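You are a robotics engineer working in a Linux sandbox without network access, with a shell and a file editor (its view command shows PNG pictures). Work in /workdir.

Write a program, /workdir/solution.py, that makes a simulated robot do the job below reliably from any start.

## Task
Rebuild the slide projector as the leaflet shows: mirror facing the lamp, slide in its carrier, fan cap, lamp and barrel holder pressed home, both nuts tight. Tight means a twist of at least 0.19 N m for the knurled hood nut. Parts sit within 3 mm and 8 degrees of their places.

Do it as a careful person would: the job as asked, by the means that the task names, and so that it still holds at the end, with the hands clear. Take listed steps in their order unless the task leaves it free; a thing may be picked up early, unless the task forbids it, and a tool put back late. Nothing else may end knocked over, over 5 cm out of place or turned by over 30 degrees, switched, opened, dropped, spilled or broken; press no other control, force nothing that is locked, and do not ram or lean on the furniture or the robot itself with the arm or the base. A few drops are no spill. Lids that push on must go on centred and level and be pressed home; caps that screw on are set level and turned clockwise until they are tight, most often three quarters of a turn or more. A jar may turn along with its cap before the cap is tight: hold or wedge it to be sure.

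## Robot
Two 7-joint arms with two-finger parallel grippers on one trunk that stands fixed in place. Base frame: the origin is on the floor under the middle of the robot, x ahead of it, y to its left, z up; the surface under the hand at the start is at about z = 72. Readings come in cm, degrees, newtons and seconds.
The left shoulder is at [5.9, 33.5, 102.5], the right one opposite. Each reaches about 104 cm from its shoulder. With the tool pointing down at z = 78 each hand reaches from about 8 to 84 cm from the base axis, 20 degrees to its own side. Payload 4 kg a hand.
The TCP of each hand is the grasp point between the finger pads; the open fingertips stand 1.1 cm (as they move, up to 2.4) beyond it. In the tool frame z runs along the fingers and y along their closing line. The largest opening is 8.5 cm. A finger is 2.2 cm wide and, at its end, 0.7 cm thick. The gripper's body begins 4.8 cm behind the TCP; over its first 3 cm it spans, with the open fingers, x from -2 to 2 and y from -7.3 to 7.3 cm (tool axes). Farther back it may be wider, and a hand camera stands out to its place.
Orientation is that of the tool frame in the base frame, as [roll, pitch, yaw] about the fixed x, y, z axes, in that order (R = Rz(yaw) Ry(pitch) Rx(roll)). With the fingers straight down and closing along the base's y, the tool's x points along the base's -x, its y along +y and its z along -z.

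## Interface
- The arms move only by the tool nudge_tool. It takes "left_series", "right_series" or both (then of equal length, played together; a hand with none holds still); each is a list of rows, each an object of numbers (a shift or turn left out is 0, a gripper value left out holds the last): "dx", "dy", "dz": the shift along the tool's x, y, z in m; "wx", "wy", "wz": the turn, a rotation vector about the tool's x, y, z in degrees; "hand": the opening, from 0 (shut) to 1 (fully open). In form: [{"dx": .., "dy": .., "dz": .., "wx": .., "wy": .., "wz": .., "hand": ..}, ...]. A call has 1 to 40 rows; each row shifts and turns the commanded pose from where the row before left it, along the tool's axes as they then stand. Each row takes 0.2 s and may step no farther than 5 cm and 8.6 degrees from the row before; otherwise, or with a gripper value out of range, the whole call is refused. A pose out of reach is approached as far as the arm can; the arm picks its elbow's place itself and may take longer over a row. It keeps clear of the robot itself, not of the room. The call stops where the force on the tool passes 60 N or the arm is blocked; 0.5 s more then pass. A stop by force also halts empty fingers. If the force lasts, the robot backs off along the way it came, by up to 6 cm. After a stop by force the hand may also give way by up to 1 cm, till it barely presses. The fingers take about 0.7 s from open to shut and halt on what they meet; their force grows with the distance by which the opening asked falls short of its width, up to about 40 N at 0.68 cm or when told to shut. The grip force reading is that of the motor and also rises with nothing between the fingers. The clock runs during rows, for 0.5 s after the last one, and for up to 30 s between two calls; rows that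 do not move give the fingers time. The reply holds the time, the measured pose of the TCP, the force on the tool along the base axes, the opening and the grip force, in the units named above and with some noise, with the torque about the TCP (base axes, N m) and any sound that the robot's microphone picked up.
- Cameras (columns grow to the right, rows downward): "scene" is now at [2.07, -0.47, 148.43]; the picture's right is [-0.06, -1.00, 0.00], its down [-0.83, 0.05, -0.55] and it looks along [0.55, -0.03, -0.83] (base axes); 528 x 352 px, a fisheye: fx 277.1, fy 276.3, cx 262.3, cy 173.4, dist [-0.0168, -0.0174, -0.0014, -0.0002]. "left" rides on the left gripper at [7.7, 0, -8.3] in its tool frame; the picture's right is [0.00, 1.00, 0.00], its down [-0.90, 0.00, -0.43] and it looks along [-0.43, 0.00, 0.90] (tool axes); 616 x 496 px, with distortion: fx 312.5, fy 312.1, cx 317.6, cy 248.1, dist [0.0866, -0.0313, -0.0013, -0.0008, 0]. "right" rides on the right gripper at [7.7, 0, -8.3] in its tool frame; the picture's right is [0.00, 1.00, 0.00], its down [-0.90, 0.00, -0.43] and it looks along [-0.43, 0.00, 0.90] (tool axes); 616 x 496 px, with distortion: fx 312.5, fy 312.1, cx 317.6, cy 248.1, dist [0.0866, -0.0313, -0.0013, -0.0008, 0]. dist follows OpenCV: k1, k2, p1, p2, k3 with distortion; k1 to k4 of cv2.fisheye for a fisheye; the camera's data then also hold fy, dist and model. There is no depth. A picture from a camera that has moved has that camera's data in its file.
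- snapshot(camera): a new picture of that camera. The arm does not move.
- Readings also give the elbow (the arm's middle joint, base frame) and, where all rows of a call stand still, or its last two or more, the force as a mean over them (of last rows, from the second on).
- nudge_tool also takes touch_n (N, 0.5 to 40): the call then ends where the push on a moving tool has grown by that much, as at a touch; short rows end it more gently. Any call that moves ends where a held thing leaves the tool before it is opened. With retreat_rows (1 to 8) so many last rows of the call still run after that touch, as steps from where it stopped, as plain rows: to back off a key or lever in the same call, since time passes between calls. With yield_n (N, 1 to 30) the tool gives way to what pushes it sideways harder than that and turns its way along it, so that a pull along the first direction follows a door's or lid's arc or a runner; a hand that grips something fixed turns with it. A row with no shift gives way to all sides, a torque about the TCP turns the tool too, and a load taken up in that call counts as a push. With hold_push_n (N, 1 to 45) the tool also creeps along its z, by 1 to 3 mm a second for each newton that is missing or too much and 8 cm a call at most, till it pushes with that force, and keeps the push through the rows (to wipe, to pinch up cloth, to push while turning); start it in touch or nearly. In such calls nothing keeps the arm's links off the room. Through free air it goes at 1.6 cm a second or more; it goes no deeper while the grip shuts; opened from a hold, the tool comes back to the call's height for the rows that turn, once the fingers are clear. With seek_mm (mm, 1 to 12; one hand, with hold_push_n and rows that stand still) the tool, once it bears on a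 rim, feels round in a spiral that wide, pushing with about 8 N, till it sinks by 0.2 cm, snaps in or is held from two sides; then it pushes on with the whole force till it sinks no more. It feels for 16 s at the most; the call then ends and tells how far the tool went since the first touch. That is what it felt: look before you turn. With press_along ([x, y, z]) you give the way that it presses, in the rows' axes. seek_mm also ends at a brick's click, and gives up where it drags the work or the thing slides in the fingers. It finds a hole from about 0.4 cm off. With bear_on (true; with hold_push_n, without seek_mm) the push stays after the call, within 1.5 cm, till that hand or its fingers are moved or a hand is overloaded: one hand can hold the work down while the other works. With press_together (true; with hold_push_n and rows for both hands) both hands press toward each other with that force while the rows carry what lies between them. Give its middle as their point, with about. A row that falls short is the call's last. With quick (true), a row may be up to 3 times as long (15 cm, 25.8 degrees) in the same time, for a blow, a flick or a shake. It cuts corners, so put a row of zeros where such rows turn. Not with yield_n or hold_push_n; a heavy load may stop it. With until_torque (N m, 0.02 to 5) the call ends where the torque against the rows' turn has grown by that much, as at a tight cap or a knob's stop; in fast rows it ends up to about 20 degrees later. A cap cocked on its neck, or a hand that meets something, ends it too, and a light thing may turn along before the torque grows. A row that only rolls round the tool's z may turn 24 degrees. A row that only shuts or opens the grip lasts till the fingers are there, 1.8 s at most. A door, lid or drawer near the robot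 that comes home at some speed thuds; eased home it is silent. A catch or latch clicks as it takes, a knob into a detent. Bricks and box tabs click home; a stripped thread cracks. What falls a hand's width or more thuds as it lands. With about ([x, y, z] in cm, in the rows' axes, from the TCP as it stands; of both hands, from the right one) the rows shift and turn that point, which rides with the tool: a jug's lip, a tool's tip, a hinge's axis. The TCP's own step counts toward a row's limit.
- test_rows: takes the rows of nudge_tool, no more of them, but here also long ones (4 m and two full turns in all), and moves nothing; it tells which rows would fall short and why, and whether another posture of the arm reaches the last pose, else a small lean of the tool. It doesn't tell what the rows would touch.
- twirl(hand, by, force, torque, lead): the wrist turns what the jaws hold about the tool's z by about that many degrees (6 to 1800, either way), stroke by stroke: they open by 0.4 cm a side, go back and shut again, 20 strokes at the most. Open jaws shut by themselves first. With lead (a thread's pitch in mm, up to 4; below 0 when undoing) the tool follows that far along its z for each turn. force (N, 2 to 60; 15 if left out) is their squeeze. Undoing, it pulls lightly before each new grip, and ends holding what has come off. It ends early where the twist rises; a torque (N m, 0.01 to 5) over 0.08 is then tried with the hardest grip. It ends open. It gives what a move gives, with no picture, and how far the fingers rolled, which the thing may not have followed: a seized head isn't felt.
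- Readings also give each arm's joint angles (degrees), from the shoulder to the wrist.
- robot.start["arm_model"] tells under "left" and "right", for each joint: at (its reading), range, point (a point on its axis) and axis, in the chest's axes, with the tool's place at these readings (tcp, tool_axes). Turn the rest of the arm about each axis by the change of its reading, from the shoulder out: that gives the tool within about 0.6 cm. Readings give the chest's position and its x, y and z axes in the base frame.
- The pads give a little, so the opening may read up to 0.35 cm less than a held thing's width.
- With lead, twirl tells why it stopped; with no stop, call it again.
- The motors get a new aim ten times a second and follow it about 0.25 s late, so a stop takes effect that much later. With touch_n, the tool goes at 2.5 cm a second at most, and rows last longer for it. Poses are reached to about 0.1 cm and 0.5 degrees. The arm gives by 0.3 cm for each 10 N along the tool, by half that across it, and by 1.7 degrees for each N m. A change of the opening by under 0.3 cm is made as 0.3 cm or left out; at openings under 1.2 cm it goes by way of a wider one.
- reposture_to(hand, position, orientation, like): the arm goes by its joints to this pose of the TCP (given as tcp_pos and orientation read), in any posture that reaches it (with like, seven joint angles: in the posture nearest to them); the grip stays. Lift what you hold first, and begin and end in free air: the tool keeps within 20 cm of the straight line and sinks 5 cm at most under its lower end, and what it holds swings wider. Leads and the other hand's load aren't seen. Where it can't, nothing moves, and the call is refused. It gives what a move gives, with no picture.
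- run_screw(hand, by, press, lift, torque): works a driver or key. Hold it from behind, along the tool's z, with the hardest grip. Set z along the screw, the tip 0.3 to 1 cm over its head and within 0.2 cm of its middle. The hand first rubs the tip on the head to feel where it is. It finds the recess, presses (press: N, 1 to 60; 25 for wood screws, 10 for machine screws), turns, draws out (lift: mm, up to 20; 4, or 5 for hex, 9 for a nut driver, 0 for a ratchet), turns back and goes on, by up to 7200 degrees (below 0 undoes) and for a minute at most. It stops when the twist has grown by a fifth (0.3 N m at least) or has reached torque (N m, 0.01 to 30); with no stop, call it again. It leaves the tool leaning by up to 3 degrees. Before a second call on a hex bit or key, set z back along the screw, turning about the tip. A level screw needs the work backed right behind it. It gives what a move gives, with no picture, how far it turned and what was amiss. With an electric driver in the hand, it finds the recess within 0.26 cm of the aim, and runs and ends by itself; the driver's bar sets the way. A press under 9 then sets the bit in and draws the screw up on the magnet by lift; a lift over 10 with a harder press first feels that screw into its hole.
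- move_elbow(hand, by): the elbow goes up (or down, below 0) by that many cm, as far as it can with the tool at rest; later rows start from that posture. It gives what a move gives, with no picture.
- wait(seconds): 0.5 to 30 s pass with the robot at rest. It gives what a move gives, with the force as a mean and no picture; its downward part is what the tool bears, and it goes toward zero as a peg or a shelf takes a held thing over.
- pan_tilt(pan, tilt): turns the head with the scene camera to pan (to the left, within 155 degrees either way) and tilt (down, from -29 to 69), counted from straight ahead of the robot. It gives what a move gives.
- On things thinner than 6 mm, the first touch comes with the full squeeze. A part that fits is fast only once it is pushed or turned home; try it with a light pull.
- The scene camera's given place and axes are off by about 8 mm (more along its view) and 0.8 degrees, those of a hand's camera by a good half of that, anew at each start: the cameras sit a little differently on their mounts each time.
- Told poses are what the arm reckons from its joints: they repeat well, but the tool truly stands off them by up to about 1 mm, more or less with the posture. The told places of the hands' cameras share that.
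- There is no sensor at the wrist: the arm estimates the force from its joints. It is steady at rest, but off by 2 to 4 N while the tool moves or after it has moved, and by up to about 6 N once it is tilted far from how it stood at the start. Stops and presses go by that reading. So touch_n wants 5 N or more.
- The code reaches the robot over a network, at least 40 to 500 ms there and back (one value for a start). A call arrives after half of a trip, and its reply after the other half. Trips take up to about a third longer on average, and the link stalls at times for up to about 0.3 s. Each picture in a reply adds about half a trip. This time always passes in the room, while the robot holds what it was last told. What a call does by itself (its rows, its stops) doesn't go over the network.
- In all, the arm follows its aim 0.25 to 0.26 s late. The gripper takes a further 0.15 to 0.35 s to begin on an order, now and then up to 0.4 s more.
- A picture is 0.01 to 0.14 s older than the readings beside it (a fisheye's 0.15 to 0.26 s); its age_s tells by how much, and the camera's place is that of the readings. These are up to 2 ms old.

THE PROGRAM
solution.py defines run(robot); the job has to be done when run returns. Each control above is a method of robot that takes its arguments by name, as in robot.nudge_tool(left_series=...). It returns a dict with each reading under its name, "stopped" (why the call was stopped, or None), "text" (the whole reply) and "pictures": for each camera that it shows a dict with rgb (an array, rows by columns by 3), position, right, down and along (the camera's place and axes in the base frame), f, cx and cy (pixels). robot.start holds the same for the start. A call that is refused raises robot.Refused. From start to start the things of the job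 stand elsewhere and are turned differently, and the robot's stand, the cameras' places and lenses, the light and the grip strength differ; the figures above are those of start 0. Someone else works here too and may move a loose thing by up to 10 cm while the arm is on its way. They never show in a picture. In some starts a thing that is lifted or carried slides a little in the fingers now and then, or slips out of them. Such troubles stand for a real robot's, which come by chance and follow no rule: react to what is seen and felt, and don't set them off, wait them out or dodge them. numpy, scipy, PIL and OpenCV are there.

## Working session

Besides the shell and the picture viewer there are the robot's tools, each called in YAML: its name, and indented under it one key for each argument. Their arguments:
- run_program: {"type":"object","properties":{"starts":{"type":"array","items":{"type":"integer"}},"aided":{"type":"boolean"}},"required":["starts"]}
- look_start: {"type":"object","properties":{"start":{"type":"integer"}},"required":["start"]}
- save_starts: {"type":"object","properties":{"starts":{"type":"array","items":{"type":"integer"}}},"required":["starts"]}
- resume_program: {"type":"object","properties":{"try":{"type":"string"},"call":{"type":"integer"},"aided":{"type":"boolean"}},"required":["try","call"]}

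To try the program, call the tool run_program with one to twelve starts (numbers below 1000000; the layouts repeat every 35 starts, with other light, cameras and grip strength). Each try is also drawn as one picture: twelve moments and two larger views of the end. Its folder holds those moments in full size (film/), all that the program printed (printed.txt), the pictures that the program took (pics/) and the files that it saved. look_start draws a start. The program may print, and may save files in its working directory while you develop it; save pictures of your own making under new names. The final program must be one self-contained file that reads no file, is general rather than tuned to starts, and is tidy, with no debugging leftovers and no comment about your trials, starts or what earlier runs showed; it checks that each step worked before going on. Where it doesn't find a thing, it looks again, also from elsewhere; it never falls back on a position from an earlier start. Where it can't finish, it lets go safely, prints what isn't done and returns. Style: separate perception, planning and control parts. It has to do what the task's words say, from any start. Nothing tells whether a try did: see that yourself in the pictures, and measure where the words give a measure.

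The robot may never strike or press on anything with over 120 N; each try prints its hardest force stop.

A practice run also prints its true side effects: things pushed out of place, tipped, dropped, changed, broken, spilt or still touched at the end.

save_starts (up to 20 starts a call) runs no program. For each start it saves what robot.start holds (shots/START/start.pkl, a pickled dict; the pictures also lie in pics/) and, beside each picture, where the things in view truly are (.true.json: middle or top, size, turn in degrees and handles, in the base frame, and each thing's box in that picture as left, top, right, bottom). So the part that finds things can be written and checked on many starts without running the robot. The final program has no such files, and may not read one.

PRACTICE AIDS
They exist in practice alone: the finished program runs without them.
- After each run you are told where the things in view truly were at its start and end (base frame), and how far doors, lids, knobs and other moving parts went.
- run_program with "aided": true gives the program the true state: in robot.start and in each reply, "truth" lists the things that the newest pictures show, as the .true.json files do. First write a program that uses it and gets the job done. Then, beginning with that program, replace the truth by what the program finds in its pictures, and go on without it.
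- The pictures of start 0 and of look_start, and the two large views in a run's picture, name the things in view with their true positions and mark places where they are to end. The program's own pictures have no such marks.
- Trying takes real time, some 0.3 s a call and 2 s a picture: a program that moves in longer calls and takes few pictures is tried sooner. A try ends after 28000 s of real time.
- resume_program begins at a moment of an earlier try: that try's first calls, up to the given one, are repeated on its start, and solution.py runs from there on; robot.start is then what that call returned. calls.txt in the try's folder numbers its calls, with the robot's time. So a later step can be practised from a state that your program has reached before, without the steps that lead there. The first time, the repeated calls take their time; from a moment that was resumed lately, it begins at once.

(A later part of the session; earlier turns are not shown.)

```bash
cd /workdir && cat src/00_head.py src/10_geometry.py src/20_shapes.py
```

```text
"""Rebuild the slide projector in the order of its leaflet.

The file has five parts:
  geometry    poses, convex solids and the shapes of the parts, the base and the gripper
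  perception  finds those shapes in the hand cameras' pictures and fits their poses
  planning    arm kinematics, clearances and the choice of hand, grasp and way
  control     moves the arms, picks parts up and seats them
  job         the leaflet's steps, each checked before the next begins

Lengths are in cm, angles in degrees, forces in newtons; poses are 4 x 4 matrices.
"""
from copy import copy
from dataclasses import dataclass
from functools import cached_property, lru_cache
from itertools import product

import cv2
import numpy as np
from scipy.ndimage import gaussian_filter1d
from scipy.optimize import linear_sum_assignment
from scipy.spatial import ConvexHull
from scipy.spatial.transform import Rotation


# ======================================================================================
# Geometry: poses and solids
# ======================================================================================

X, Y, Z = np.eye(3)


def unit(v):
    v = np.asarray(v, float)
    return v / np.maximum(np.linalg.norm(v, axis=-1, keepdims=True), 1e-12)


def pose_of(position=(0, 0, 0), rotation=None):
    pose = np.eye(4)
    pose[:3, 3] = position
    if rotation is not None:
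        pose[:3, :3] = rotation
    return pose


def shift(x=0.0, y=0.0, z=0.0):
    return pose_of((x, y, z))


def turn(axis, degrees=1.0):
    """The rotation by the rotation vector axis * degrees, as a pose."""
    return pose_of(rotation=Rotation.from_rotvec(np.multiply(axis, degrees), degrees=True).as_matrix())


def inverse(pose):
    return pose_of(-pose[:3, 3] @ pose[:3, :3], pose[:3, :3].T)


def apply(pose, points):
    return np.asarray(points, float) @ pose[:3, :3].T + pose[:3, 3]


def rotation_vector(pose):
    return Rotation.from_matrix(pose[..., :3, :3]).as_rotvec(degrees=True)


def offset_between(start, end):
    """Shift and rotation vector, in the outer frame's axes, that take start to end."""
    return np.r_[end[:3, 3] - start[:3, 3], rotation_vector(end[:3, :3] @ start[:3, :3].T)]


def offset_by(pose, offset):
    """The pose shifted and turned about its own origin; undoes offset_between."""
    return pose_of(pose[:3, 3] + offset[:3], turn(offset[3:])[:3, :3] @ pose[:3, :3])


def apart(a, b):
    """Distance and angle between two poses."""
    offset = offset_between(a, b)
    return np.linalg.norm(offset[:3]), np.linalg.norm(offset[3:])


def angle_between(a, b):
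    return np.degrees(np.arccos(np.clip(unit(a) @ unit(b), -1, 1)))


class Solid:
    """The convex hull of some points, in one colour."""

    def __init__(self, points, colour):
        self.points, self.colour = np.asarray(points, float), colour
        self.low, self.high = self.points.min(0), self.points.max(0)
        self.hull = ConvexHull(self.points)
        _, first = np.unique(self.hull.equations.round(4) + 0.0, axis=0, return_index=True)
        self.planes = self.hull.equations[first]

    def edges(self):
        """Each edge as its two corners' indices and the normals of its two faces."""
        normals = self.hull.equations[:, :3]
        for face, (corners, neighbours) in enumerate(zip(self.hull.simplices, self.hull.neighbors)):
            for k, other in enumerate(neighbours):
                if other > face and normals[face] @ normals[other] < 0.9999:
                    yield corners[k - 1], corners[k - 2], normals[face], normals[other]


def box(xs, ys, zs, colour):
    """A box from its extents; a single number stands for plus and minus that much."""
    return Solid(list(product(*[(-e, e) if np.isscalar(e) else e for e in (xs, ys, zs)])), colour)


def rounded_box(xs, ys, zs, radius, colour):
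    core = box(xs, ys, zs, colour).points
    inward = np.sign(core.mean(0) - core)
    arc = np.radians([0, 30, 60, 89.5])
    ball = np.array([(np.cos(a) * np.cos(b), np.cos(a) * np.sin(b), np.sin(a)) for a, b in product(arc, arc)])
    return Solid((core[:, None] + inward[:, None] * radius * (1 - ball)).reshape(-1, 3), colour)


def prism(xs, section, colour):
    """A section of (y, z) corners, drawn out along x."""
    return Solid([(x, y, z) for x in xs for y, z in section], colour)


def lathe(profile, colour, at=(0, 0), sides=32):
    """A body of revolution about an upright axis, from (z, radius) pairs."""
    angles = np.arange(sides) * 2 * np.pi / sides
    return Solid([(at[0] + r * np.cos(a), at[1] + r * np.sin(a), z) for z, r in profile for a in angles], colour)


def rod(zs, radius, colour, at=(0, 0), sides=32):
    return lathe([(z, radius) for z in zs], colour, at, sides)


def spot(z, radius, colour="hole", at=(0, 0)):
    """A hole or a pane, drawn as a flat disc on a face."""
    return rod((z - 0.012, z + 0.012), radius, colour, at, sides=24)


def moved(pose, solids):
    return [Solid(apply(pose, s.points), s.colour) for s in solids]


def mirrored(solids):
    """The solids together with their mirror images across y = 0."""
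    return solids + [Solid(s.points * (1, -1, 1), s.colour) for s in solids]


class Shape:
    """A union of solids, with points sampled along its edges and over its skin."""

    def __init__(self, solids, spacing):
        self.solids, self.spacing = solids, spacing
        self.planes = np.vstack([s.planes for s in solids])
        self.firsts = np.cumsum([0] + [len(s.planes) for s in solids[:-1]])
        self.colours = np.array([s.colour for s in solids])
        self.centres = np.array([s.points.mean(0) for s in solids])
        self.corners = np.vstack([s.points for s in solids])
        self.middle = (self.corners.min(0) + self.corners.max(0)) / 2
        self.half_size = self.corners.max(0) - self.middle
        self.radius = np.linalg.norm(self.corners - self.middle, axis=1).max()

    def depths(self, points):
        """How far each point lies outside each solid; below zero it is inside."""
        return np.maximum.reduceat(points @ self.planes[:, :3].T + self.planes[:, 3], self.firsts, axis=1)

    def distance(self, points):
        return self.depths(points).min(1)

    def gap_to(self, points, enough):
        """The least distance of any of the points, counted up to enough."""
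        points = points[(abs(points - self.middle) < self.half_size + enough).all(1)]
        for solid in self.solids:
            near = points[((points > solid.low - max(enough, 0)) & (points < solid.high + max(enough, 0))).all(1)]
            if len(near):
                enough = min(enough, (near @ solid.planes[:, :3].T + solid.planes[:, 3]).max(1).min())
        return enough

    def hides(self, eye, points, margin):
        """Whether the shape, grown by margin, stands between the eye and each point."""
        normals = self.planes[:, :3].astype(np.float32)
        at_eye = (normals @ eye + self.planes[:, 3] - margin).astype(np.float32)
        slope = (points - eye).astype(np.float32) @ normals.T
        slope[slope == 0] = 1e-9
        crossing = -at_eye / slope
        enter = np.maximum.reduceat(np.where(slope < 0, crossing, 0), self.firsts, axis=1)
        leave = np.minimum.reduceat(np.where(slope > 0, crossing, 1), self.firsts, axis=1)
        return (np.maximum(enter, 0) < np.minimum(leave, 1)).any(1)

    @cached_property
    def outline(self):
        """Edge samples: points, tangents, the normals on both sides, lengths and solids."""
        rows = []
        for index, solid in enumerate(self.solids):
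            for a, b, left, right in solid.edges():
                start, run = solid.points[a], solid.points[b] - solid.points[a]
                length = np.linalg.norm(run)
                count = max(1, round(length / self.spacing))
                if length > 0.03:
                    rows += [np.r_[start + run * (k + 0.5) / count, run / length, left, right, length / count, index]
                             for k in range(count)]
        rows = np.array(rows)
        keep = self.distance(rows[:, :3]) > -0.02
        for face, other in ((rows[:, 6:9], rows[:, 9:12]), (rows[:, 9:12], rows[:, 6:9])):
            beyond = rows[:, :3] + 0.04 * unit(other - face * (other * face).sum(1, keepdims=True))
            same_colour = self.colours[rows[:, 13].astype(int), None] == self.colours
            goes_on = ((self.depths(beyond - 0.005 * face) < 0) & same_colour).any(1)
            sharp = (face * other).sum(1) < 0.8
            keep &= ~(sharp & goes_on & (self.distance(beyond + 0.005 * face) > 0))
        rows = rows[keep]
        return rows[:, :3], rows[:, 3:6], rows[:, 6:9], rows[:, 9:12], rows[:, 12], rows[:, 13].astype(int)

    @cached_property
    def skin(self):
        """Points spread evenly over the outside, with their normals and colours."""
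        random = np.random.default_rng(0)
        points, normals, colours = [], [], []
        for solid in self.solids:
            triangles = solid.points[solid.hull.simplices]
            sides = triangles[:, 1:] - triangles[:, :1]
            areas = np.linalg.norm(np.cross(sides[:, 0], sides[:, 1]), axis=1) / 2
            count = int(areas.sum() / (1.5 * self.spacing) ** 2) + 1
            chosen = np.searchsorted(np.cumsum(areas), (np.arange(count) + 0.5) / count * areas.sum())
            points.append(np.einsum("nk,nkd->nd", random.dirichlet((1, 1, 1), count), triangles[chosen]))
            normals.append(solid.hull.equations[chosen, :3])
            colours += [solid.colour] * count
        points, normals = np.vstack(points), np.vstack(normals)
        outside = self.distance(points + 0.005 * normals) > 0
        return points[outside], normals[outside], np.array(colours)[outside]

    @cached_property
    def cloud(self):
        """Surface points for judging clearances, edges first, about 0.25 cm apart or wider."""
        points = np.vstack([self.outline[0], self.skin[0]])
        _, first = np.unique(np.floor(points / 0.25).astype(int), axis=0, return_index=True)
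        return points[first]


# ======================================================================================
# Geometry: the gripper, the kit and the bench
# ======================================================================================

FULL_GAP = 8.5


def fingertip(gap):
    """How far the fingertips stand beyond the TCP at this opening."""
    return np.interp(gap, (0, 1.72, 3.43, 5.12, 6.83, 8.51), (2.41, 2.41, 2.30, 2.07, 1.66, 1.08))


def pad_solids(gap):
    face, tip = gap / 2, fingertip(gap)
    corner = [(0.62 + 0.48 * np.cos(a), tip - 0.48 + 0.48 * np.sin(a)) for a in np.radians([0, 22.5, 45, 67.5, 90])]
    profile = [(side * x, z) for side in (-1, 1) for x, z in corner + [(1.1, tip - 3.74)]]
    return mirrored([Solid([(x, y, z) for x, z in profile for y in ys], colour)
                     for ys, colour in (((face, face + 0.15), "black"), ((face + 0.15, face + 0.66), "grey"))])


def hand_solids(gap):
    """The gripper behind its pads, with camera and wrist, in the tool frame."""
    face, tip = gap / 2, fingertip(gap)
    knuckle = np.interp(gap, (0, FULL_GAP), (5.4, 7.3))
    finger = [prism((-0.75, 0.75), [(face + 0.66, tip - 0.6), (face + 1.25, tip - 1.3), (face + 1.3, tip - 4.2),
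                                    (face + 0.66, tip - 4.2)], "black"),
              prism((-0.9, 0.9), [(face + 0.1, tip - 3.8), (face + 1.35, tip - 3.6), (face + 2.8, tip - 5.2),
                                  (face + 2.8, tip - 6.2), (face + 0.1, tip - 5.6)], "black"),
              prism((-1.45, 1.45), [(face + 1.7, tip - 4.9), (face + 2.8, tip - 4.7), (knuckle, -6.2), (knuckle, -9.5),
                                    (face + 1.7, -9.5)], "black"),
              prism((-2, 2), [(face, tip - 5.7), (face + 1.2, tip - 5.4), (3.2, -8.5), (0.5, -8.5),
                              (0.5, -6.8)], "black")]
    return mirrored(finger) + [box(2, 4.2, (-9, -5.2), "black"), rod((-15, -7.8), 4.1, "black", sides=12),
                               rod((-35, -15), 4.9, "white", sides=12), box((-5.5, -3), 2.8, (-12.2, -8), "black"),
                               box((3, 7.7), 4.9, (-16.7, -13.1), "white")]


@lru_cache(maxsize=None)
def _gripper(gap, with_camera):
    camera = [box((6.4, 9.8), 1.5, (-13.5, -8.1), "black")] if with_camera else []
    return Shape(pad_solids(gap) + hand_solids(gap) + camera, 1.0)


def gripper(gap, with_camera=True):
    return _gripper(round(float(gap), 1), with_camera)


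OPEN_PADS = Shape(pad_solids(8.51), 0.2)
OPEN_HAND = Shape(hand_solids(8.51), 1.0)


@dataclass(frozen=True)
class Pinch:
    """A way to hold a part: across an axis of that width, at one of some points."""
    across: tuple
    width: float
    points: tuple
    cost: float = 0.0


@dataclass(frozen=True, eq=False)
class Kind:
    """What is known of a thing beforehand."""
    name: str
    shape: Shape
    mark: str = None            # the colour by which it is looked for
    downs: tuple = (-Z,)        # its own directions that may point down when it lies still
    folds: int = 1              # it is the same after a turn of 360 / folds degrees about its z
    pinches: tuple = ()
    rolls: bool = False         # it is round about its z, or nearly
    tips: tuple = ()            # more directions that may point down when it is let go: it then tips upright

    @cached_property
    def alike(self):
        return [turn(Z, 360 * k / self.folds) for k in range(self.folds)]


ROUND = 24
MAKESHIFT = 40      # the cost of a grasp that is only good enough to get a part out of a tight spot


def on_axis(*heights):
    return tuple((0, 0, z) for z in heights)


def tilted(degrees):
    """The direction that points down when an upright thing leans by so much."""
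    return turn(Y, -degrees)[:3, :3] @ -Z


def channels(xs, ys, zs, colour):
    """Two upright U channels that face each other across y = 0."""
    (inner, outer), (lips, web, back) = xs, ys
    return mirrored([box(outer, (web, back), zs, colour), box((inner, outer), (lips, web), zs, colour),
                     box((-outer, -inner), (lips, web), zs, colour)])


def cradle(half_length, zs, colour):
    foot, floor, lips = zs
    return [box(half_length, 2.06, (foot, floor), colour)] + mirrored(
        [prism((-half_length, half_length), [(0.92, floor), (2.06, floor), (2.06, lips)], colour)])


def facing_x(x, z, solids):
    return moved(shift(x, 0, z) @ turn(Y, 90), solids)


# The base's x runs from the fan to the barrel; its origin is on the table under its middle.
DECK, OPTICAL_AXIS = 3.02, 6.52
FAN_X, POST_X, POST_Y, LAMP_X, CARRIER_X, CRADLE_X = -10.0, -11.0, 3.4, -3.4, 6.8, 11.2
MIRROR_X, BRASS_X, GREEN_X, STEEL_X = -6.2, -0.5, 1.7, 3.9


def base_solids():
    """The base with its spindle, posts, socket, slots and cradle."""
    slot = [box(0.75, 2.93, (DECK, 4.02), "black")] + channels((0.34, 0.75), (2.05, 2.54, 2.93), (4.02, 5.88), "black")
    lug = Solid([(a * r, b * r, z) for a, b in product((-1, 1), repeat=2)
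                 for z, r in ((DECK, 0.53), (3.8, 0.53), (4.2, 0.25))], "grey")
    solids = [rounded_box(14.75, 5.62, (0.38, DECK), 0.57, "grey"),
              box((8.8, 10.35), (-5.92, -5.62), (1.12, 2.03), "red"),
              box((-7.78, 1.29), (-5.64, -5.62), (0.92, 2.34), "label"),
              rod((DECK, 4.1), 1.41, "black", (FAN_X, 0)),
              lathe([(4.1, 0.3), (7.36, 0.3), (7.48, 0.18)], "steel", (FAN_X, 0), 16),
              rod((DECK, 4.31), 1.42, "white", (LAMP_X, 0)),
              Solid([(x, y, z) for y in (-1.39, 1.39)
                     for x, z in ((8.03, DECK), (8.47, DECK), (8.47, 5.24), (8.18, 5.66), (8.03, 5.66))], "grey")]
    solids += mirrored([spot(4.31, 0.18, at=(LAMP_X, 0.6)),
                        rod((DECK, 10.48), 0.5, "steel", (POST_X, POST_Y), 24),
                        lathe([(10.48, 0.31), (11.63, 0.31), (11.83, 0.16)], "steel", (POST_X, POST_Y), 16),
                        box((CRADLE_X - 0.8, CRADLE_X + 0.8), (2.06, 3.52), (DECK, 4.99), "grey"),
                        spot(4.99, 0.31, at=(CRADLE_X, 2.8))]
                       + moved(shift(-13.08, 3.98), [lug]) + moved(shift(4.33, 3.98), [lug]))
    solids += moved(shift(CARRIER_X), channels((0.74, 1.14), (2.74, 3.24, 3.64), (DECK, 5.09), "grey"))
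    solids += moved(shift(CRADLE_X), cradle(2.02, (DECK, 4.53, 5.64), "grey"))
    for x in (MIRROR_X, BRASS_X, GREEN_X, STEEL_X):
        solids += moved(shift(x), slot)
    return solids


def board_solids():
    solids = [box(7.98, 12.47, (0, 1), "wood"), box((3, 5.95), (4, 11.87), (1, 2.35), "wood"),
              box((2.72, 6.31), (-2.97, 0.61), (1, 2.27), "wood")]
    solids += moved(shift(-3.58, 1.01) @ turn(Z, 90), channels((0.74, 1.14), (2.74, 3.24, 3.64), (1, 2.1), "wood"))
    return solids + moved(shift(-4.2, 8.82), cradle(2.0, (1, 1.58, 2.68), "wood"))


RACK_SLOTS = [(shift(3.1 * k, 0, 3.7), 0.35 if k else 0.2) for k in range(-2, 3)]      # poses and half widths


def rack_solids():
    solids = [box(7.78, 3.59, (0, 1.18), "wood")]
    for slot, half in RACK_SLOTS:
        solids += moved(shift(slot[0, 3]), channels((half, half + 0.39), (2.1, 2.57, 2.95), (1.18, 2.48), "wood"))
    return solids


def bench_solids():
    """The wall, the other kits with their leaflets and the floor before the table, in the frame of the base."""
    leaflet = [(24.3, 0), (39.4, 26.3), (44.5, 0)]
    return ([prism(xs, leaflet, "white") for xs in ((-95, -52), (51.3, 95))]
            + [box(95, (45, 55), (0, 60), "white"), box(95, (-90, -34), (0, 0.4), "black"),
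               box((-61, -41.5), (-8.4, 8.4), (0, 1.2), "wood"), box((-61, -42.3), (-7.5, 7.5), (1.2, 4.2), "steel"),
               box((-65, -43), (11.8, 15.8), (0, 3.2), "red"), box((-95, -63), (-9, 21), (0, 10), "green"),
               box((42.8, 95), (-8.6, 11.7), (0, 1.05), "wood"), box((44.2, 52), (-8, 10.5), (1.05, 4), "red"),
               box((47.5, 95), (-8, 14), (4, 16), "steel")])


def wheel_solids():
    blade = [box((0.75, 2.33), 0.1, (0.3, 1.21), "red")]
    return ([rod((0, 0.3), 2.39, "red"), rod((0.3, 2.38), 0.8, "red", sides=24), spot(2.38, 0.34), spot(0, 0.34)]
            + [solid for k in range(8) for solid in moved(turn(Z, 45 * k), blade)])


def lamp_solids():
    dome = [(4.4 + 1.2 * np.sin(a), 1.21 * np.cos(a)) for a in np.radians([0, 15, 30, 45, 60, 75, 88])]
    return ([rod((0, 1.16), 1.2, "steel"), rod((1.16, 4.4), 1.15, "glass"), lathe(dome, "blue")]
            + mirrored([lathe([(0, 0.18), (-0.85, 0.18), (-1.0, 0.09)], "brass", (0, 0.6), 12)]))


def hood_solids():
    return ([box(9.42, 4.88, (0, 7.83), "teal"), box((-2.03, 3.55), 1.97, (7.83, 9.8), "chimney")]
            + mirrored([spot(7.83, 0.33, at=(-6.72, POST_Y))]) + facing_x(9.42, 3.6, [spot(0, 1.7)]))


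def nut_solids():
    return [rod((0, 0.58), 0.7, "black"), rod((0.58, 1.46), 1.21, "black"), spot(1.46, 0.31), spot(0, 0.31)]


def carrier_solids():
    return [box(0.7, 3.18, (0, 0.84), "orange")] + channels((0.2, 0.7), (1.82, 2.55, 3.18), (0.84, 4.45), "orange")


def barrel_solids():
    return [rod((0, 4.8), 1.96, "black"), rod((4.8, 6.1), 2.39, "steel"), spot(6.1, 1.68, "pane")]


def holder_solids():
    leg = box(0.67, (2.41, 3.18), (0, 3.58), "brass")
    peg = lathe([(0, 0.29), (-1.05, 0.29), (-1.15, 0.2)], "steel", (0, 2.8), 16)
    return [box(0.67, 3.18, (3.58, 4.29), "brass")] + mirrored([leg, peg])


def plate(name, colour, panes, thickness=0.6):
    """A square frame whose x is square to its faces."""
    shape = Shape([box(thickness / 2, 2.49, 2.49, colour)] + panes, 0.15)
    beside = 0.58 - thickness / 2
    edges = Pinch(Y, 5.0, on_axis(1.4, 2.0) + tuple((x, 0, z) for x in (beside, -beside) for z in (1.4, 0)))
    return Kind(name, shape, colour, downs=(X, -X, -Z), pinches=(edges,))


def round_panes(*xs):
    return [pane for x in xs for pane in facing_x(x, 0, [spot(0, 1.94, "pane")])]


BASE = Kind("projector base", Shape(base_solids(), 0.3), "grey")
BOARD = Kind("parts board", Shape(board_solids(), 0.35), "wood")
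RACK = Kind("lens rack", Shape(rack_solids(), 0.25), "wood", folds=2)
LEAFLET = Kind("leaflet", Shape([prism((-21.1, 21.1), [(-9.7, 0), (5.2, 26.4), (9.7, 0)], "white")], 0.8))
BENCH = Kind("bench", Shape(bench_solids(), 0.8))

WHEEL = Kind("fan wheel", Shape(wheel_solids(), 0.15), "red", downs=(-Z, tilted(146), Z), folds=8, rolls=True,
             pinches=(Pinch(Y, 1.6, on_axis(2.0, 2.4)), Pinch(Y, 4.76, on_axis(0.6, 0, 0.2), cost=3)),
             tips=(tilted(30), tilted(58)))
CAP = Kind("fan cap", Shape([lathe([(0, 0.8), (1.1, 0.8), (1.18, 0.7)], "white"), spot(0, 0.3)], 0.1), "white",
           downs=(-Z, Z, X), folds=ROUND, rolls=True,
           pinches=(Pinch(Y, 1.6, on_axis(0.85, 0.6, 0.3, 0, 1.15)), Pinch(Z, 1.18, on_axis(0.59), cost=4)))
LAMP = Kind("lamp", Shape(lamp_solids(), 0.15), "blue",
            downs=tuple(turn(Z, a)[:3, 0] for a in (0, 45, 90, 135)), folds=2, rolls=True,
            pinches=(*[Pinch(turn(Z, a)[:3, 1], 2.3, on_axis(3.2, 2.4), cost=0.004 * min(a, 180 - a))
                       for a in range(0, 180, 10)],
                     *[Pinch(turn(Z, a)[:3, 1], 2.3, on_axis(1.6, 4.0, 0.6), cost=MAKESHIFT)
                       for a in range(0, 180, 15)],
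                     Pinch(Z, 6.6, on_axis(2.3), cost=6)))
LAMP_BODY, LAMP_PINS = Shape(LAMP.shape.solids[:3], 0.3), Shape(LAMP.shape.solids[3:], 0.06)
MIRROR = plate("mirror", "black", round_panes(0.3))
BRASS_LENS = plate("brass-framed lens", "brass", round_panes(0.3, -0.3))
GREEN_FILTER = plate("green heat filter", "green", round_panes(0.3, -0.3))
STEEL_LENS = plate("steel-framed lens", "steel", round_panes(0.3, -0.3))
SLIDE = plate("slide", "white", [box(0.16, 1.75, 1.2, "picture")], 0.3)
PLATES = (GREEN_FILTER, BRASS_LENS, MIRROR, SLIDE, STEEL_LENS)
HOOD = Kind("hood", Shape(hood_solids(), 0.3), "teal", downs=(-Z, Y, -Y),
            pinches=(Pinch(X, 5.6, ((0.76, 0, 9.2),)), Pinch(Y, 3.95, ((0.3, 0, 9.2),), cost=2)))
NUT = Kind("hood nut", Shape(nut_solids(), 0.1), "black", downs=(-Z, Z, X, tilted(48.7)), folds=ROUND, rolls=True,
           pinches=(Pinch(Y, 2.4, on_axis(1.2, 0.9, 0.6)), Pinch(Z, 1.46, on_axis(0.73), cost=4)))
CARRIER = Kind("slide carrier", Shape(carrier_solids(), 0.15), "orange", downs=(-Z, X, Z, Y), folds=2,
               pinches=(Pinch(Y, 6.36, on_axis(3.5, 2.6, 1.0) + ((0.3, 0, 3.5), (-0.3, 0, 3.5))),
                        Pinch(X, 1.4, ((0, 2.7, 3.6), (0, -2.7, 3.6), (0, 0, 0.5)), cost=4),
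                        Pinch(Z, 0.84, on_axis(0.42), cost=3), Pinch(-Z, 0.84, on_axis(0.42), cost=3)))
BARREL = Kind("lens barrel", Shape(barrel_solids(), 0.2), "black", downs=(tilted(85), -Z, Z), folds=ROUND, rolls=True,
              pinches=(Pinch(Y, 3.95, on_axis(2.9, 2.0)), Pinch(Y, 4.78, on_axis(5.3), cost=3),
                       Pinch(Z, 6.1, on_axis(3.05), cost=8)))
HOLDER = Kind("barrel holder", Shape(holder_solids(), 0.15), "brass", downs=(X, -Z, Z, Y), folds=2,
              pinches=(Pinch(Y, 6.36, on_axis(3.2, 2.2, 1.2)), Pinch(X, 1.34, on_axis(4.15, 3.9), cost=1),
                       Pinch(Z, 0.71, on_axis(3.93), cost=3), Pinch(-Z, 0.71, on_axis(3.93), cost=3),
                       Pinch(Y, 0.77, ((0, 2.8, 2), (0, -2.8, 2)), cost=4)))
```

```bash
cd /workdir && cat src/30_edges.py src/35_colours.py
```

```text
# ======================================================================================
# Perception: views and the fitting of a shape's edges to them
# ======================================================================================

CAMERA_IN_TOOL = shift(7.7, 0, -8.35) @ turn(Y, -25.5) @ turn(Z, 90)


class Camera:
    """A hand camera and what has been learnt about its mount and its colours."""

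    def __init__(self):
        self.mount = CAMERA_IN_TOOL.copy()
        self.table_rgb = None


class View:
    """One picture of a hand camera, with the tool's pose and opening when it was taken."""

    def __init__(self, picture, camera, tool, gap):
        self.camera, self.tool, self.gap, self.rgb = camera, tool, gap, picture["rgb"]
        self.load = []      # what the hand holds, as screens
        self.soft = cv2.GaussianBlur(np.float32(self.rgb), (0, 0), 0.9)
        self.focal = np.array([picture["f"], picture.get("fy", picture["f"])])
        self.centre = np.array([picture["cx"], picture["cy"]])
        self.distortion = np.array(picture["dist"], float)
        self.size = np.array(self.rgb.shape[1::-1])
        self.tone = cv2.GaussianBlur(np.sqrt(self.rgb.astype(np.float32) + 6) * 16, (0, 0), 0.6)

    @property
    def pose(self):
        return self.tool @ self.camera.mount

    @property
    def eye(self):
        return self.pose[:3, 3]

    @property
    def fingers(self):
        """The hand as something that hides other things."""
        return gripper(self.gap, with_camera=False), self.tool, 0.06

    def from_tool(self):
        """The same view with the tool's frame for the world's."""
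        view = copy(self)
        view.tool = np.eye(4)
        return view

    def project(self, points):
        """Pixels of points; those far outside the field of view get (-100, -100)."""
        local = apply(inverse(self.pose), points)
        x, y = np.moveaxis(local[..., :2] / np.maximum(local[..., 2:], 1e-3), -1, 0)
        k1, k2, p1, p2, k3 = self.distortion
        r2 = np.minimum(x * x + y * y, 2.5)
        gain = 1 + r2 * (k1 + r2 * (k2 + r2 * k3))
        bent = np.stack([x * gain + 2 * p1 * x * y + p2 * (r2 + 2 * x * x),
                         y * gain + 2 * p2 * x * y + p1 * (r2 + 2 * y * y)], -1)
        return np.where(r2[..., None] < 2.5, bent * self.focal + self.centre, -100.0)

    def inside(self, pixels, border=3):
        return ((pixels >= border) & (pixels < self.size - border)).all(-1)

    def in_sight(self, points, screens):
        seen = self.inside(self.project(points))
        seen[seen] = ~hidden(self.eye, points[seen], screens)
        return seen


def hidden(eye, points, screens):
    """Whether any of the (shape, pose, margin) stands between the eye and each point."""
    covered = np.zeros(len(points), bool)
    for shape, pose, margin in screens:
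        index = np.flatnonzero(~covered)
        start, ends = apply(inverse(pose), eye), apply(inverse(pose), points[index])
        run = ends - start
        nearest = np.clip(run @ (shape.middle - start) / (run * run).sum(1), 0, 1)
        near = np.linalg.norm(start + nearest[:, None] * run - shape.middle, axis=1) < shape.radius + 0.3
        if near.any():
            covered[index[near]] = shape.hides(start, ends[near], margin)
    return covered


def sample(image, pixels):
    """An image's values at a (rows, columns, 2) array of pixel positions."""
    pixels = pixels.astype(np.float32)
    return cv2.remap(image, pixels[..., 0], pixels[..., 1], cv2.INTER_LINEAR, borderMode=cv2.BORDER_REPLICATE)


class Contour:
    """Those edge samples of a posed shape that one view can show."""

    def __init__(self, view, shape, pose, others):
        points, tangents, left, right, lengths, _ = shape.outline
        sight = unit(apply(inverse(pose), view.eye) - points)
        facing_left, facing_right = (left * sight).sum(1), (right * sight).sum(1)
        silhouette = facing_left * facing_right < 0
        crease = ((left * right).sum(1) < 0.8) & (facing_left > 0) & (facing_right > 0)
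        foreshortening = np.linalg.norm(np.cross(tangents, sight), axis=1)
        index = np.flatnonzero((silhouette | crease) & (foreshortening > 0.25))
        index = index[view.in_sight(apply(pose, points[index] + 0.03 * sight[index]), [(shape, pose, -0.015)] + others)]
        self.view, self.index = view, index
        self.points, self.tangents, self.silhouette = points[index], tangents[index], silhouette[index]
        ranges = np.linalg.norm(apply(pose, self.points) - view.eye, axis=1)
        self.lengths = lengths[index] * foreshortening[index] * view.focal[0] / ranges

    def match(self, pose, reach):
        """Search across each edge, reach pixels either way, for the picture's edge.

        Returns the samples, the pixel shift per cm of their movement, the offsets found
        in pixels and how much each of them counts.
        """
        view, points = self.view, apply(pose, self.points)
        pixels = view.project(points)
        motion = np.stack([view.project(points + 0.01 * axis) - pixels for axis in (X, Y, Z)], 1) / 0.01
        along = unit(np.einsum("nd,ndk->nk", self.tangents @ pose[:3, :3].T, motion))
        across = along[:, ::-1] * (1, -1)
        step = max(0.5, reach / 10)
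        offsets = np.arange(-int(reach / step) - 2, int(reach / step) + 3) * step
        line = pixels[:, None] + offsets[:, None] * across[:, None]
        profile = sum(sample(view.tone, line + side * along[:, None]) for side in (-1.2, 0, 1.2)) / 3
        slope = np.linalg.norm(profile[:, 2:] - profile[:, :-2], axis=2) / (2 * step) * max(1.0, step)
        before, here, after = slope[:, :-2], slope[:, 1:-1], slope[:, 2:]
        peaks = np.where((here >= before) & (here > after), here, 0)
        best = (peaks * np.exp(-0.5 * (offsets[2:-2] / (0.6 * reach)) ** 2)).argmax(1)
        rows = np.arange(len(best))
        before, here, after = before[rows, best], here[rows, best], after[rows, best]
        vertex = np.clip(0.5 * (before - after) / np.minimum(before - 2 * here + after, -1e-6), -0.5, 0.5)
        contrast = np.maximum(peaks[rows, best] - 2.5, 0)
        weights = contrast / (contrast + 8) * view.inside(pixels)
        return points, np.einsum("ndk,nk->nd", motion, across), offsets[2:-2][best] + vertex * step, weights


def twist_rows(points, pull, origin):
    """How shifts (cm) and turns (degrees) about origin move the points across their edges."""
    return np.c_[pull, np.radians(np.cross(points - origin, pull))]


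def solve_robustly(rows, offsets, weights, prior, prior_offset, reach):
    """The step that best explains the offsets, outliers aside."""
    step, spread = np.zeros(rows.shape[1]), max(0.6, reach / 3)
    for width in (2 * spread, spread, spread):
        trust = weights / (1 + ((offsets - rows @ step) / width) ** 2) ** 2
        information = rows.T @ (rows * trust[:, None]) + prior
        step = np.linalg.solve(information, rows.T @ (trust * offsets) + prior @ prior_offset)
    return step


FAINT, LIKELY, SURE = 0.15, 0.3, 0.4        # merits: worth a look if there is no better, worth a look, believed


@dataclass
class Fit:
    pose: np.ndarray = None
    support: float = 0.0    # the share of the expected edges that the pictures show
    seen: float = 0.0       # the length of the expected edges, in pixels
    colours: float = 0.0    # how well the pictures' colours agree, from -1 to 1
    footing: float = 1.0    # how well a thing can rest in that pose, from 0 to 1

    @property
    def merit(self):
        return self.support * self.seen / (self.seen + 60) * np.clip(0.5 + self.colours, 0, 1.1) * self.footing

    @property
    def convinces(self):
        """Whether it is good enough by itself; clear edges make up for colours that are lost in the shade."""
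        return self.merit > SURE or self.support > 0.68 and self.seen > 300 and self.colours > -0.2 and self.footing > 0.9

    @property
    def confirms(self):
        """Whether it is good enough for a thing that was expected just there."""
        return self.support > 0.43 and self.seen > 60 and self.colours > -0.35


def fit_edges(shape, pose, views, spread, reaches, others=(), expected=None):
    """Move a shape till its edges lie on those of the views.

    The spread tells how far it may be from the expected pose: six numbers, or rows of six
    for as many ways to be off. The reaches are the search widths in pixels, one for each round.
    """
    to_middle, ways = shift(*shape.middle), np.diag(spread) if np.ndim(spread) == 1 else spread
    centred, prior = pose @ to_middle, np.linalg.inv(ways.T @ ways)
    anchor = centred if expected is None else expected @ to_middle
    outlined, support, seen = None, 0.0, 0.0
    for reach in reaches:
        if outlined is None or np.any(np.greater(apart(outlined, pose), (0.6, 3))):
            contours = [Contour(view, shape, pose, [view.fingers, *view.load, *others]) for view in views]
            contours, outlined = [contour for contour in contours if len(contour.points) > 3], pose
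        if not contours:
            return Fit(pose)
        points, pull, offsets, weights = map(np.concatenate, zip(*[contour.match(pose, reach) for contour in contours]))
        lengths = np.concatenate([contour.lengths for contour in contours])
        rows = twist_rows(points, pull, centred[:3, 3])
        step = solve_robustly(rows, offsets, weights * lengths / 4, prior, offset_between(centred, anchor), reach)
        centred = offset_by(centred, step)
        pose, seen = centred @ inverse(to_middle), lengths.sum()
        support = (lengths * np.minimum(2 * weights, 1) * np.exp(-0.5 * ((offsets - rows @ step) / 0.8) ** 2)).sum() / seen
    return Fit(pose, support, seen)


def find_pads(views):
    """Shift the camera on its mount till the open pads lie where its pictures show them."""
    view = views[0].from_tool()
    tone = np.median([v.tone.mean(2) for v in views], 0).astype(np.float32)
    contour = Contour(view, OPEN_PADS, view.tool, [(OPEN_HAND, view.tool, 0)])
    points, tangents = contour.points[contour.silhouette], contour.tangents[contour.silhouette]
    across = unit(view.project(points + 0.01 * tangents) - view.project(points))[:, ::-1] * (2, -2)
    shifts = np.array(list(product(np.arange(-1.6, 1.61, 0.12), repeat=3)))
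    scores = []
    for some in np.array_split(shifts, 10):
        pixels = view.project(points - some[:, None])
        scores.append(np.sqrt(abs(sample(tone, pixels + across) - sample(tone, pixels - across))).mean(1))
    view.camera.mount = shift(*shifts[np.concatenate(scores).argmax()]) @ view.camera.mount
    calibrate(views, None, (6, 5, 4, 3, 2))


def calibrate(views, base_pose, reaches):
    """Fit one camera's mount to the open pads and, if its pose is given, to the base."""
    camera = views[0].camera
    prior = np.diag(1 / np.square([0.5, 0.5, 0.5, 0.4, 0.4, 0.4, 1, 1, 1, 0.1, 0.1, 3]))
    for reach in reaches:
        blocks = []
        for view in views:
            sights = [(OPEN_PADS, view.tool, [(OPEN_HAND, view.tool, 0)])]
            if base_pose is not None:
                sights.append((BASE.shape, base_pose, [view.fingers]))
            for shape, pose, others in sights:
                contour = Contour(view, shape, pose, others)
                if len(contour.points) > 3:
                    points, pull, offsets, weights = contour.match(pose, reach)
                    by_mount = -twist_rows(apply(inverse(view.tool), points), pull @ view.tool[:3, :3], camera.mount[:3, 3])
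                    by_base = twist_rows(points, pull, pose[:3, 3]) * (shape is BASE.shape)
                    blocks.append(np.c_[by_mount, by_base, offsets, weights * contour.lengths / 4])
        table = np.vstack(blocks)
        back = np.r_[offset_between(camera.mount, CAMERA_IN_TOOL), np.zeros(6)]
        step = solve_robustly(table[:, :12], table[:, 12], table[:, 13], prior, back, reach)
        camera.mount = offset_by(camera.mount, step[:6])
        base_pose = None if base_pose is None else offset_by(base_pose, step[6:])
    return base_pose


# ======================================================================================
# Perception: colours
# ======================================================================================

# Brightness, its spread, red over green and blue over green: logarithms, against the table top.
TINTS = {"table": (-0.03, 0.36, 0.0, 0.0), "wood": (0.25, 0.5, 0.28, -0.3), "brass": (0.3, 0.4, 0.29, -0.7),
         "orange": (0.25, 0.45, 0.68, -0.79), "red": (0.0, 0.45, 1.15, -0.19), "green": (-0.15, 0.45, -0.4, -0.46),
         "teal": (0.0, 0.4, -0.18, -0.05), "blue": (-0.1, 0.5, -0.12, 0.3), "white": (0.68, 0.25, 0.09, -0.09),
         "steel": (0.3, 0.38, 0.1, -0.08), "glass": (0.41, 0.2, 0.09, -0.1), "grey": (-0.5, 0.42, 0.01, 0.05),
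         "black": (-0.8, 0.45, 0.06, 0.0), "hole": (-1.5, 0.5, 0.04, 0.02), "chimney": (-0.7, 0.6, 0.02, 0.0)}
LABELS = {colour: k + 1 for k, colour in enumerate(TINTS)}
NEUTRAL = np.array([0.05, -0.02])
STRAY = 25          # the likelihood of a pixel that shows none of these


def tints(rgb, table_rgb):
    """Brightness and hue; the hue is freed of the warmer light that fills the shade."""
    logs = np.log(rgb / np.float32(table_rgb) + np.float32(0.08))
    brightness = np.maximum(np.maximum(logs[..., 0], logs[..., 1]), logs[..., 2])
    return brightness, logs[..., ::2] - logs[..., 1:2] + (brightness[..., None] - 0.08) * np.float32([0.06, -0.09])


def likelihood(brightness, hue, colour):
    """How well pixels suit a colour; glare and shade mostly change its saturation."""
    level, spread, *centre = TINTS[colour]
    saturation = np.linalg.norm(centre - NEUTRAL)
    along = unit(centre - NEUTRAL + 1e-3)
    widths = (0.03 + 0.25 * saturation, 0.025 + 0.07 * saturation) if colour != "table" else (0.022, 0.017)
    misfit = ((hue - np.float32(centre)) @ np.float32(np.c_[along, along[::-1] * (1, -1)] / widths)) ** 2
    misfit = misfit[..., 0] + misfit[..., 1] + ((brightness - level) / spread) ** 2
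    return (1 + misfit / 7) ** -5 / float(spread * widths[0] * widths[1])


def learn_table_colour(views):
    """The commonest hue in the views of one camera is that of the table top."""
    rgb = np.vstack([view.soft[:int(0.6 * view.size[1]):4, ::4].reshape(-1, 3) for view in views])
    rgb = rgb[(rgb.min(1) > 45) & (rgb.max(1) < 190)]
    hue = np.log(rgb[:, ::2] / rgb[:, 1:2])
    counts, reds, blues = np.histogram2d(*hue.T, bins=80, range=[(-0.4, 0.4)] * 2)
    red, blue = np.unravel_index(cv2.GaussianBlur(counts, (0, 0), 1.2).argmax(), counts.shape)
    near = np.linalg.norm(hue - (reds[red] + 0.005, blues[blue] + 0.005), axis=1) < 0.035
    views[0].camera.table_rgb = np.median(rgb[near], 0)


class Window:
    """A square pinhole cut-out of a view, weighed against what the known things put there."""

    def __init__(self, view, world, without, target, field_of_view, half):
        along = unit(target - view.eye)
        right = unit(np.cross(view.pose[:3, 1], along))
        self.pose = pose_of(view.eye, np.column_stack([right, np.cross(along, right), along]))
        self.half, self.focal = half, half / field_of_view
        columns, rows = np.meshgrid(*[np.arange(-half, half + 1) / self.focal] * 2)
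        pixels = view.project(apply(self.pose, np.dstack([columns, rows, np.ones_like(rows)])))
        self.tints = tints(sample(view.soft, pixels), view.camera.table_rgb)

        blind = self.canvas()
        self.paint(blind, gripper(view.gap, with_camera=False).solids, view.tool)
        for thing in (world.bench, world.leaflet):
            if thing.pose is not None and thing not in without:
                self.paint(blind, thing.kind.shape.solids, thing.pose)
        self.visible = view.inside(pixels) & (cv2.dilate(blind, None) == 0)
        known = self.canvas()
        solids = [(solid, thing.pose) for thing in world.known(without) if self.shows(thing) for solid in thing.kind.shape.solids]
        for solid, pose in sorted(solids, key=lambda entry: apply(entry[1], entry[0].points)[:, 2].max()):
            self.paint(known, [solid], pose, LABELS)
        self.backdrop = likelihood(*self.tints, "table") + sum(
            likelihood(*self.tints, colour) * cv2.dilate(np.uint8(known == label), None)
            for colour, label in LABELS.items() if label in known)
        self.evidence = lru_cache(maxsize=None)(self.weigh)

    def canvas(self, half=None):
        return np.zeros((2 * (half or self.half) + 1,) * 2, np.uint8)

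    def shows(self, thing):
        x, y, z = apply(inverse(self.pose), thing.middle)
        return np.hypot(x, y) < 1.42 * z * self.half / self.focal + 1.5 * thing.kind.shape.radius

    def project(self, points):
        """Pixels, counted from the middle of the window."""
        local = apply(inverse(self.pose), points)
        return local[..., :2] / np.maximum(local[..., 2:], 1) * self.focal

    def paint(self, canvas, solids, pose, labels=None):
        """Fill in the solids, one after the other, cut off 1 cm before the camera."""
        to_camera = inverse(self.pose) @ pose
        for solid in solids:
            points = apply(to_camera, solid.points)
            near = points[:, 2] < 1
            if near.any():
                ahead, run = points[~near, None], points[near] - points[~near, None]
                points = np.vstack([ahead[:, 0], (ahead + run * (1 - ahead[..., 2:]) / run[..., 2:]).reshape(-1, 3)])
            if len(points):
                pixels = np.int32(16 * (points[:, :2] / points[:, 2:] * self.focal + len(canvas) // 2))
                cv2.fillConvexPoly(canvas, cv2.convexHull(pixels), labels.get(solid.colour, 0) if labels else 1, shift=4)

    def weigh(self, colour):
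        """From 1, where only this colour explains a pixel, to -1, where only the backdrop does."""
        suits = likelihood(*self.tints, colour)
        return np.float32((suits - self.backdrop) / (suits + self.backdrop + STRAY) * self.visible)

    def stencils(self, shape, pose, half=None):
        """For each colour of the posed shape, the pixels that show it."""
        heights = (shape.centres @ pose[2, :3]).round(2)
        canvas = self.canvas(half)
        self.paint(canvas, [shape.solids[k] for k in heights.argsort(kind="stable")], pose, LABELS)
        return {colour: np.float32(canvas == label) for colour, label in LABELS.items() if colour in shape.colours}
```

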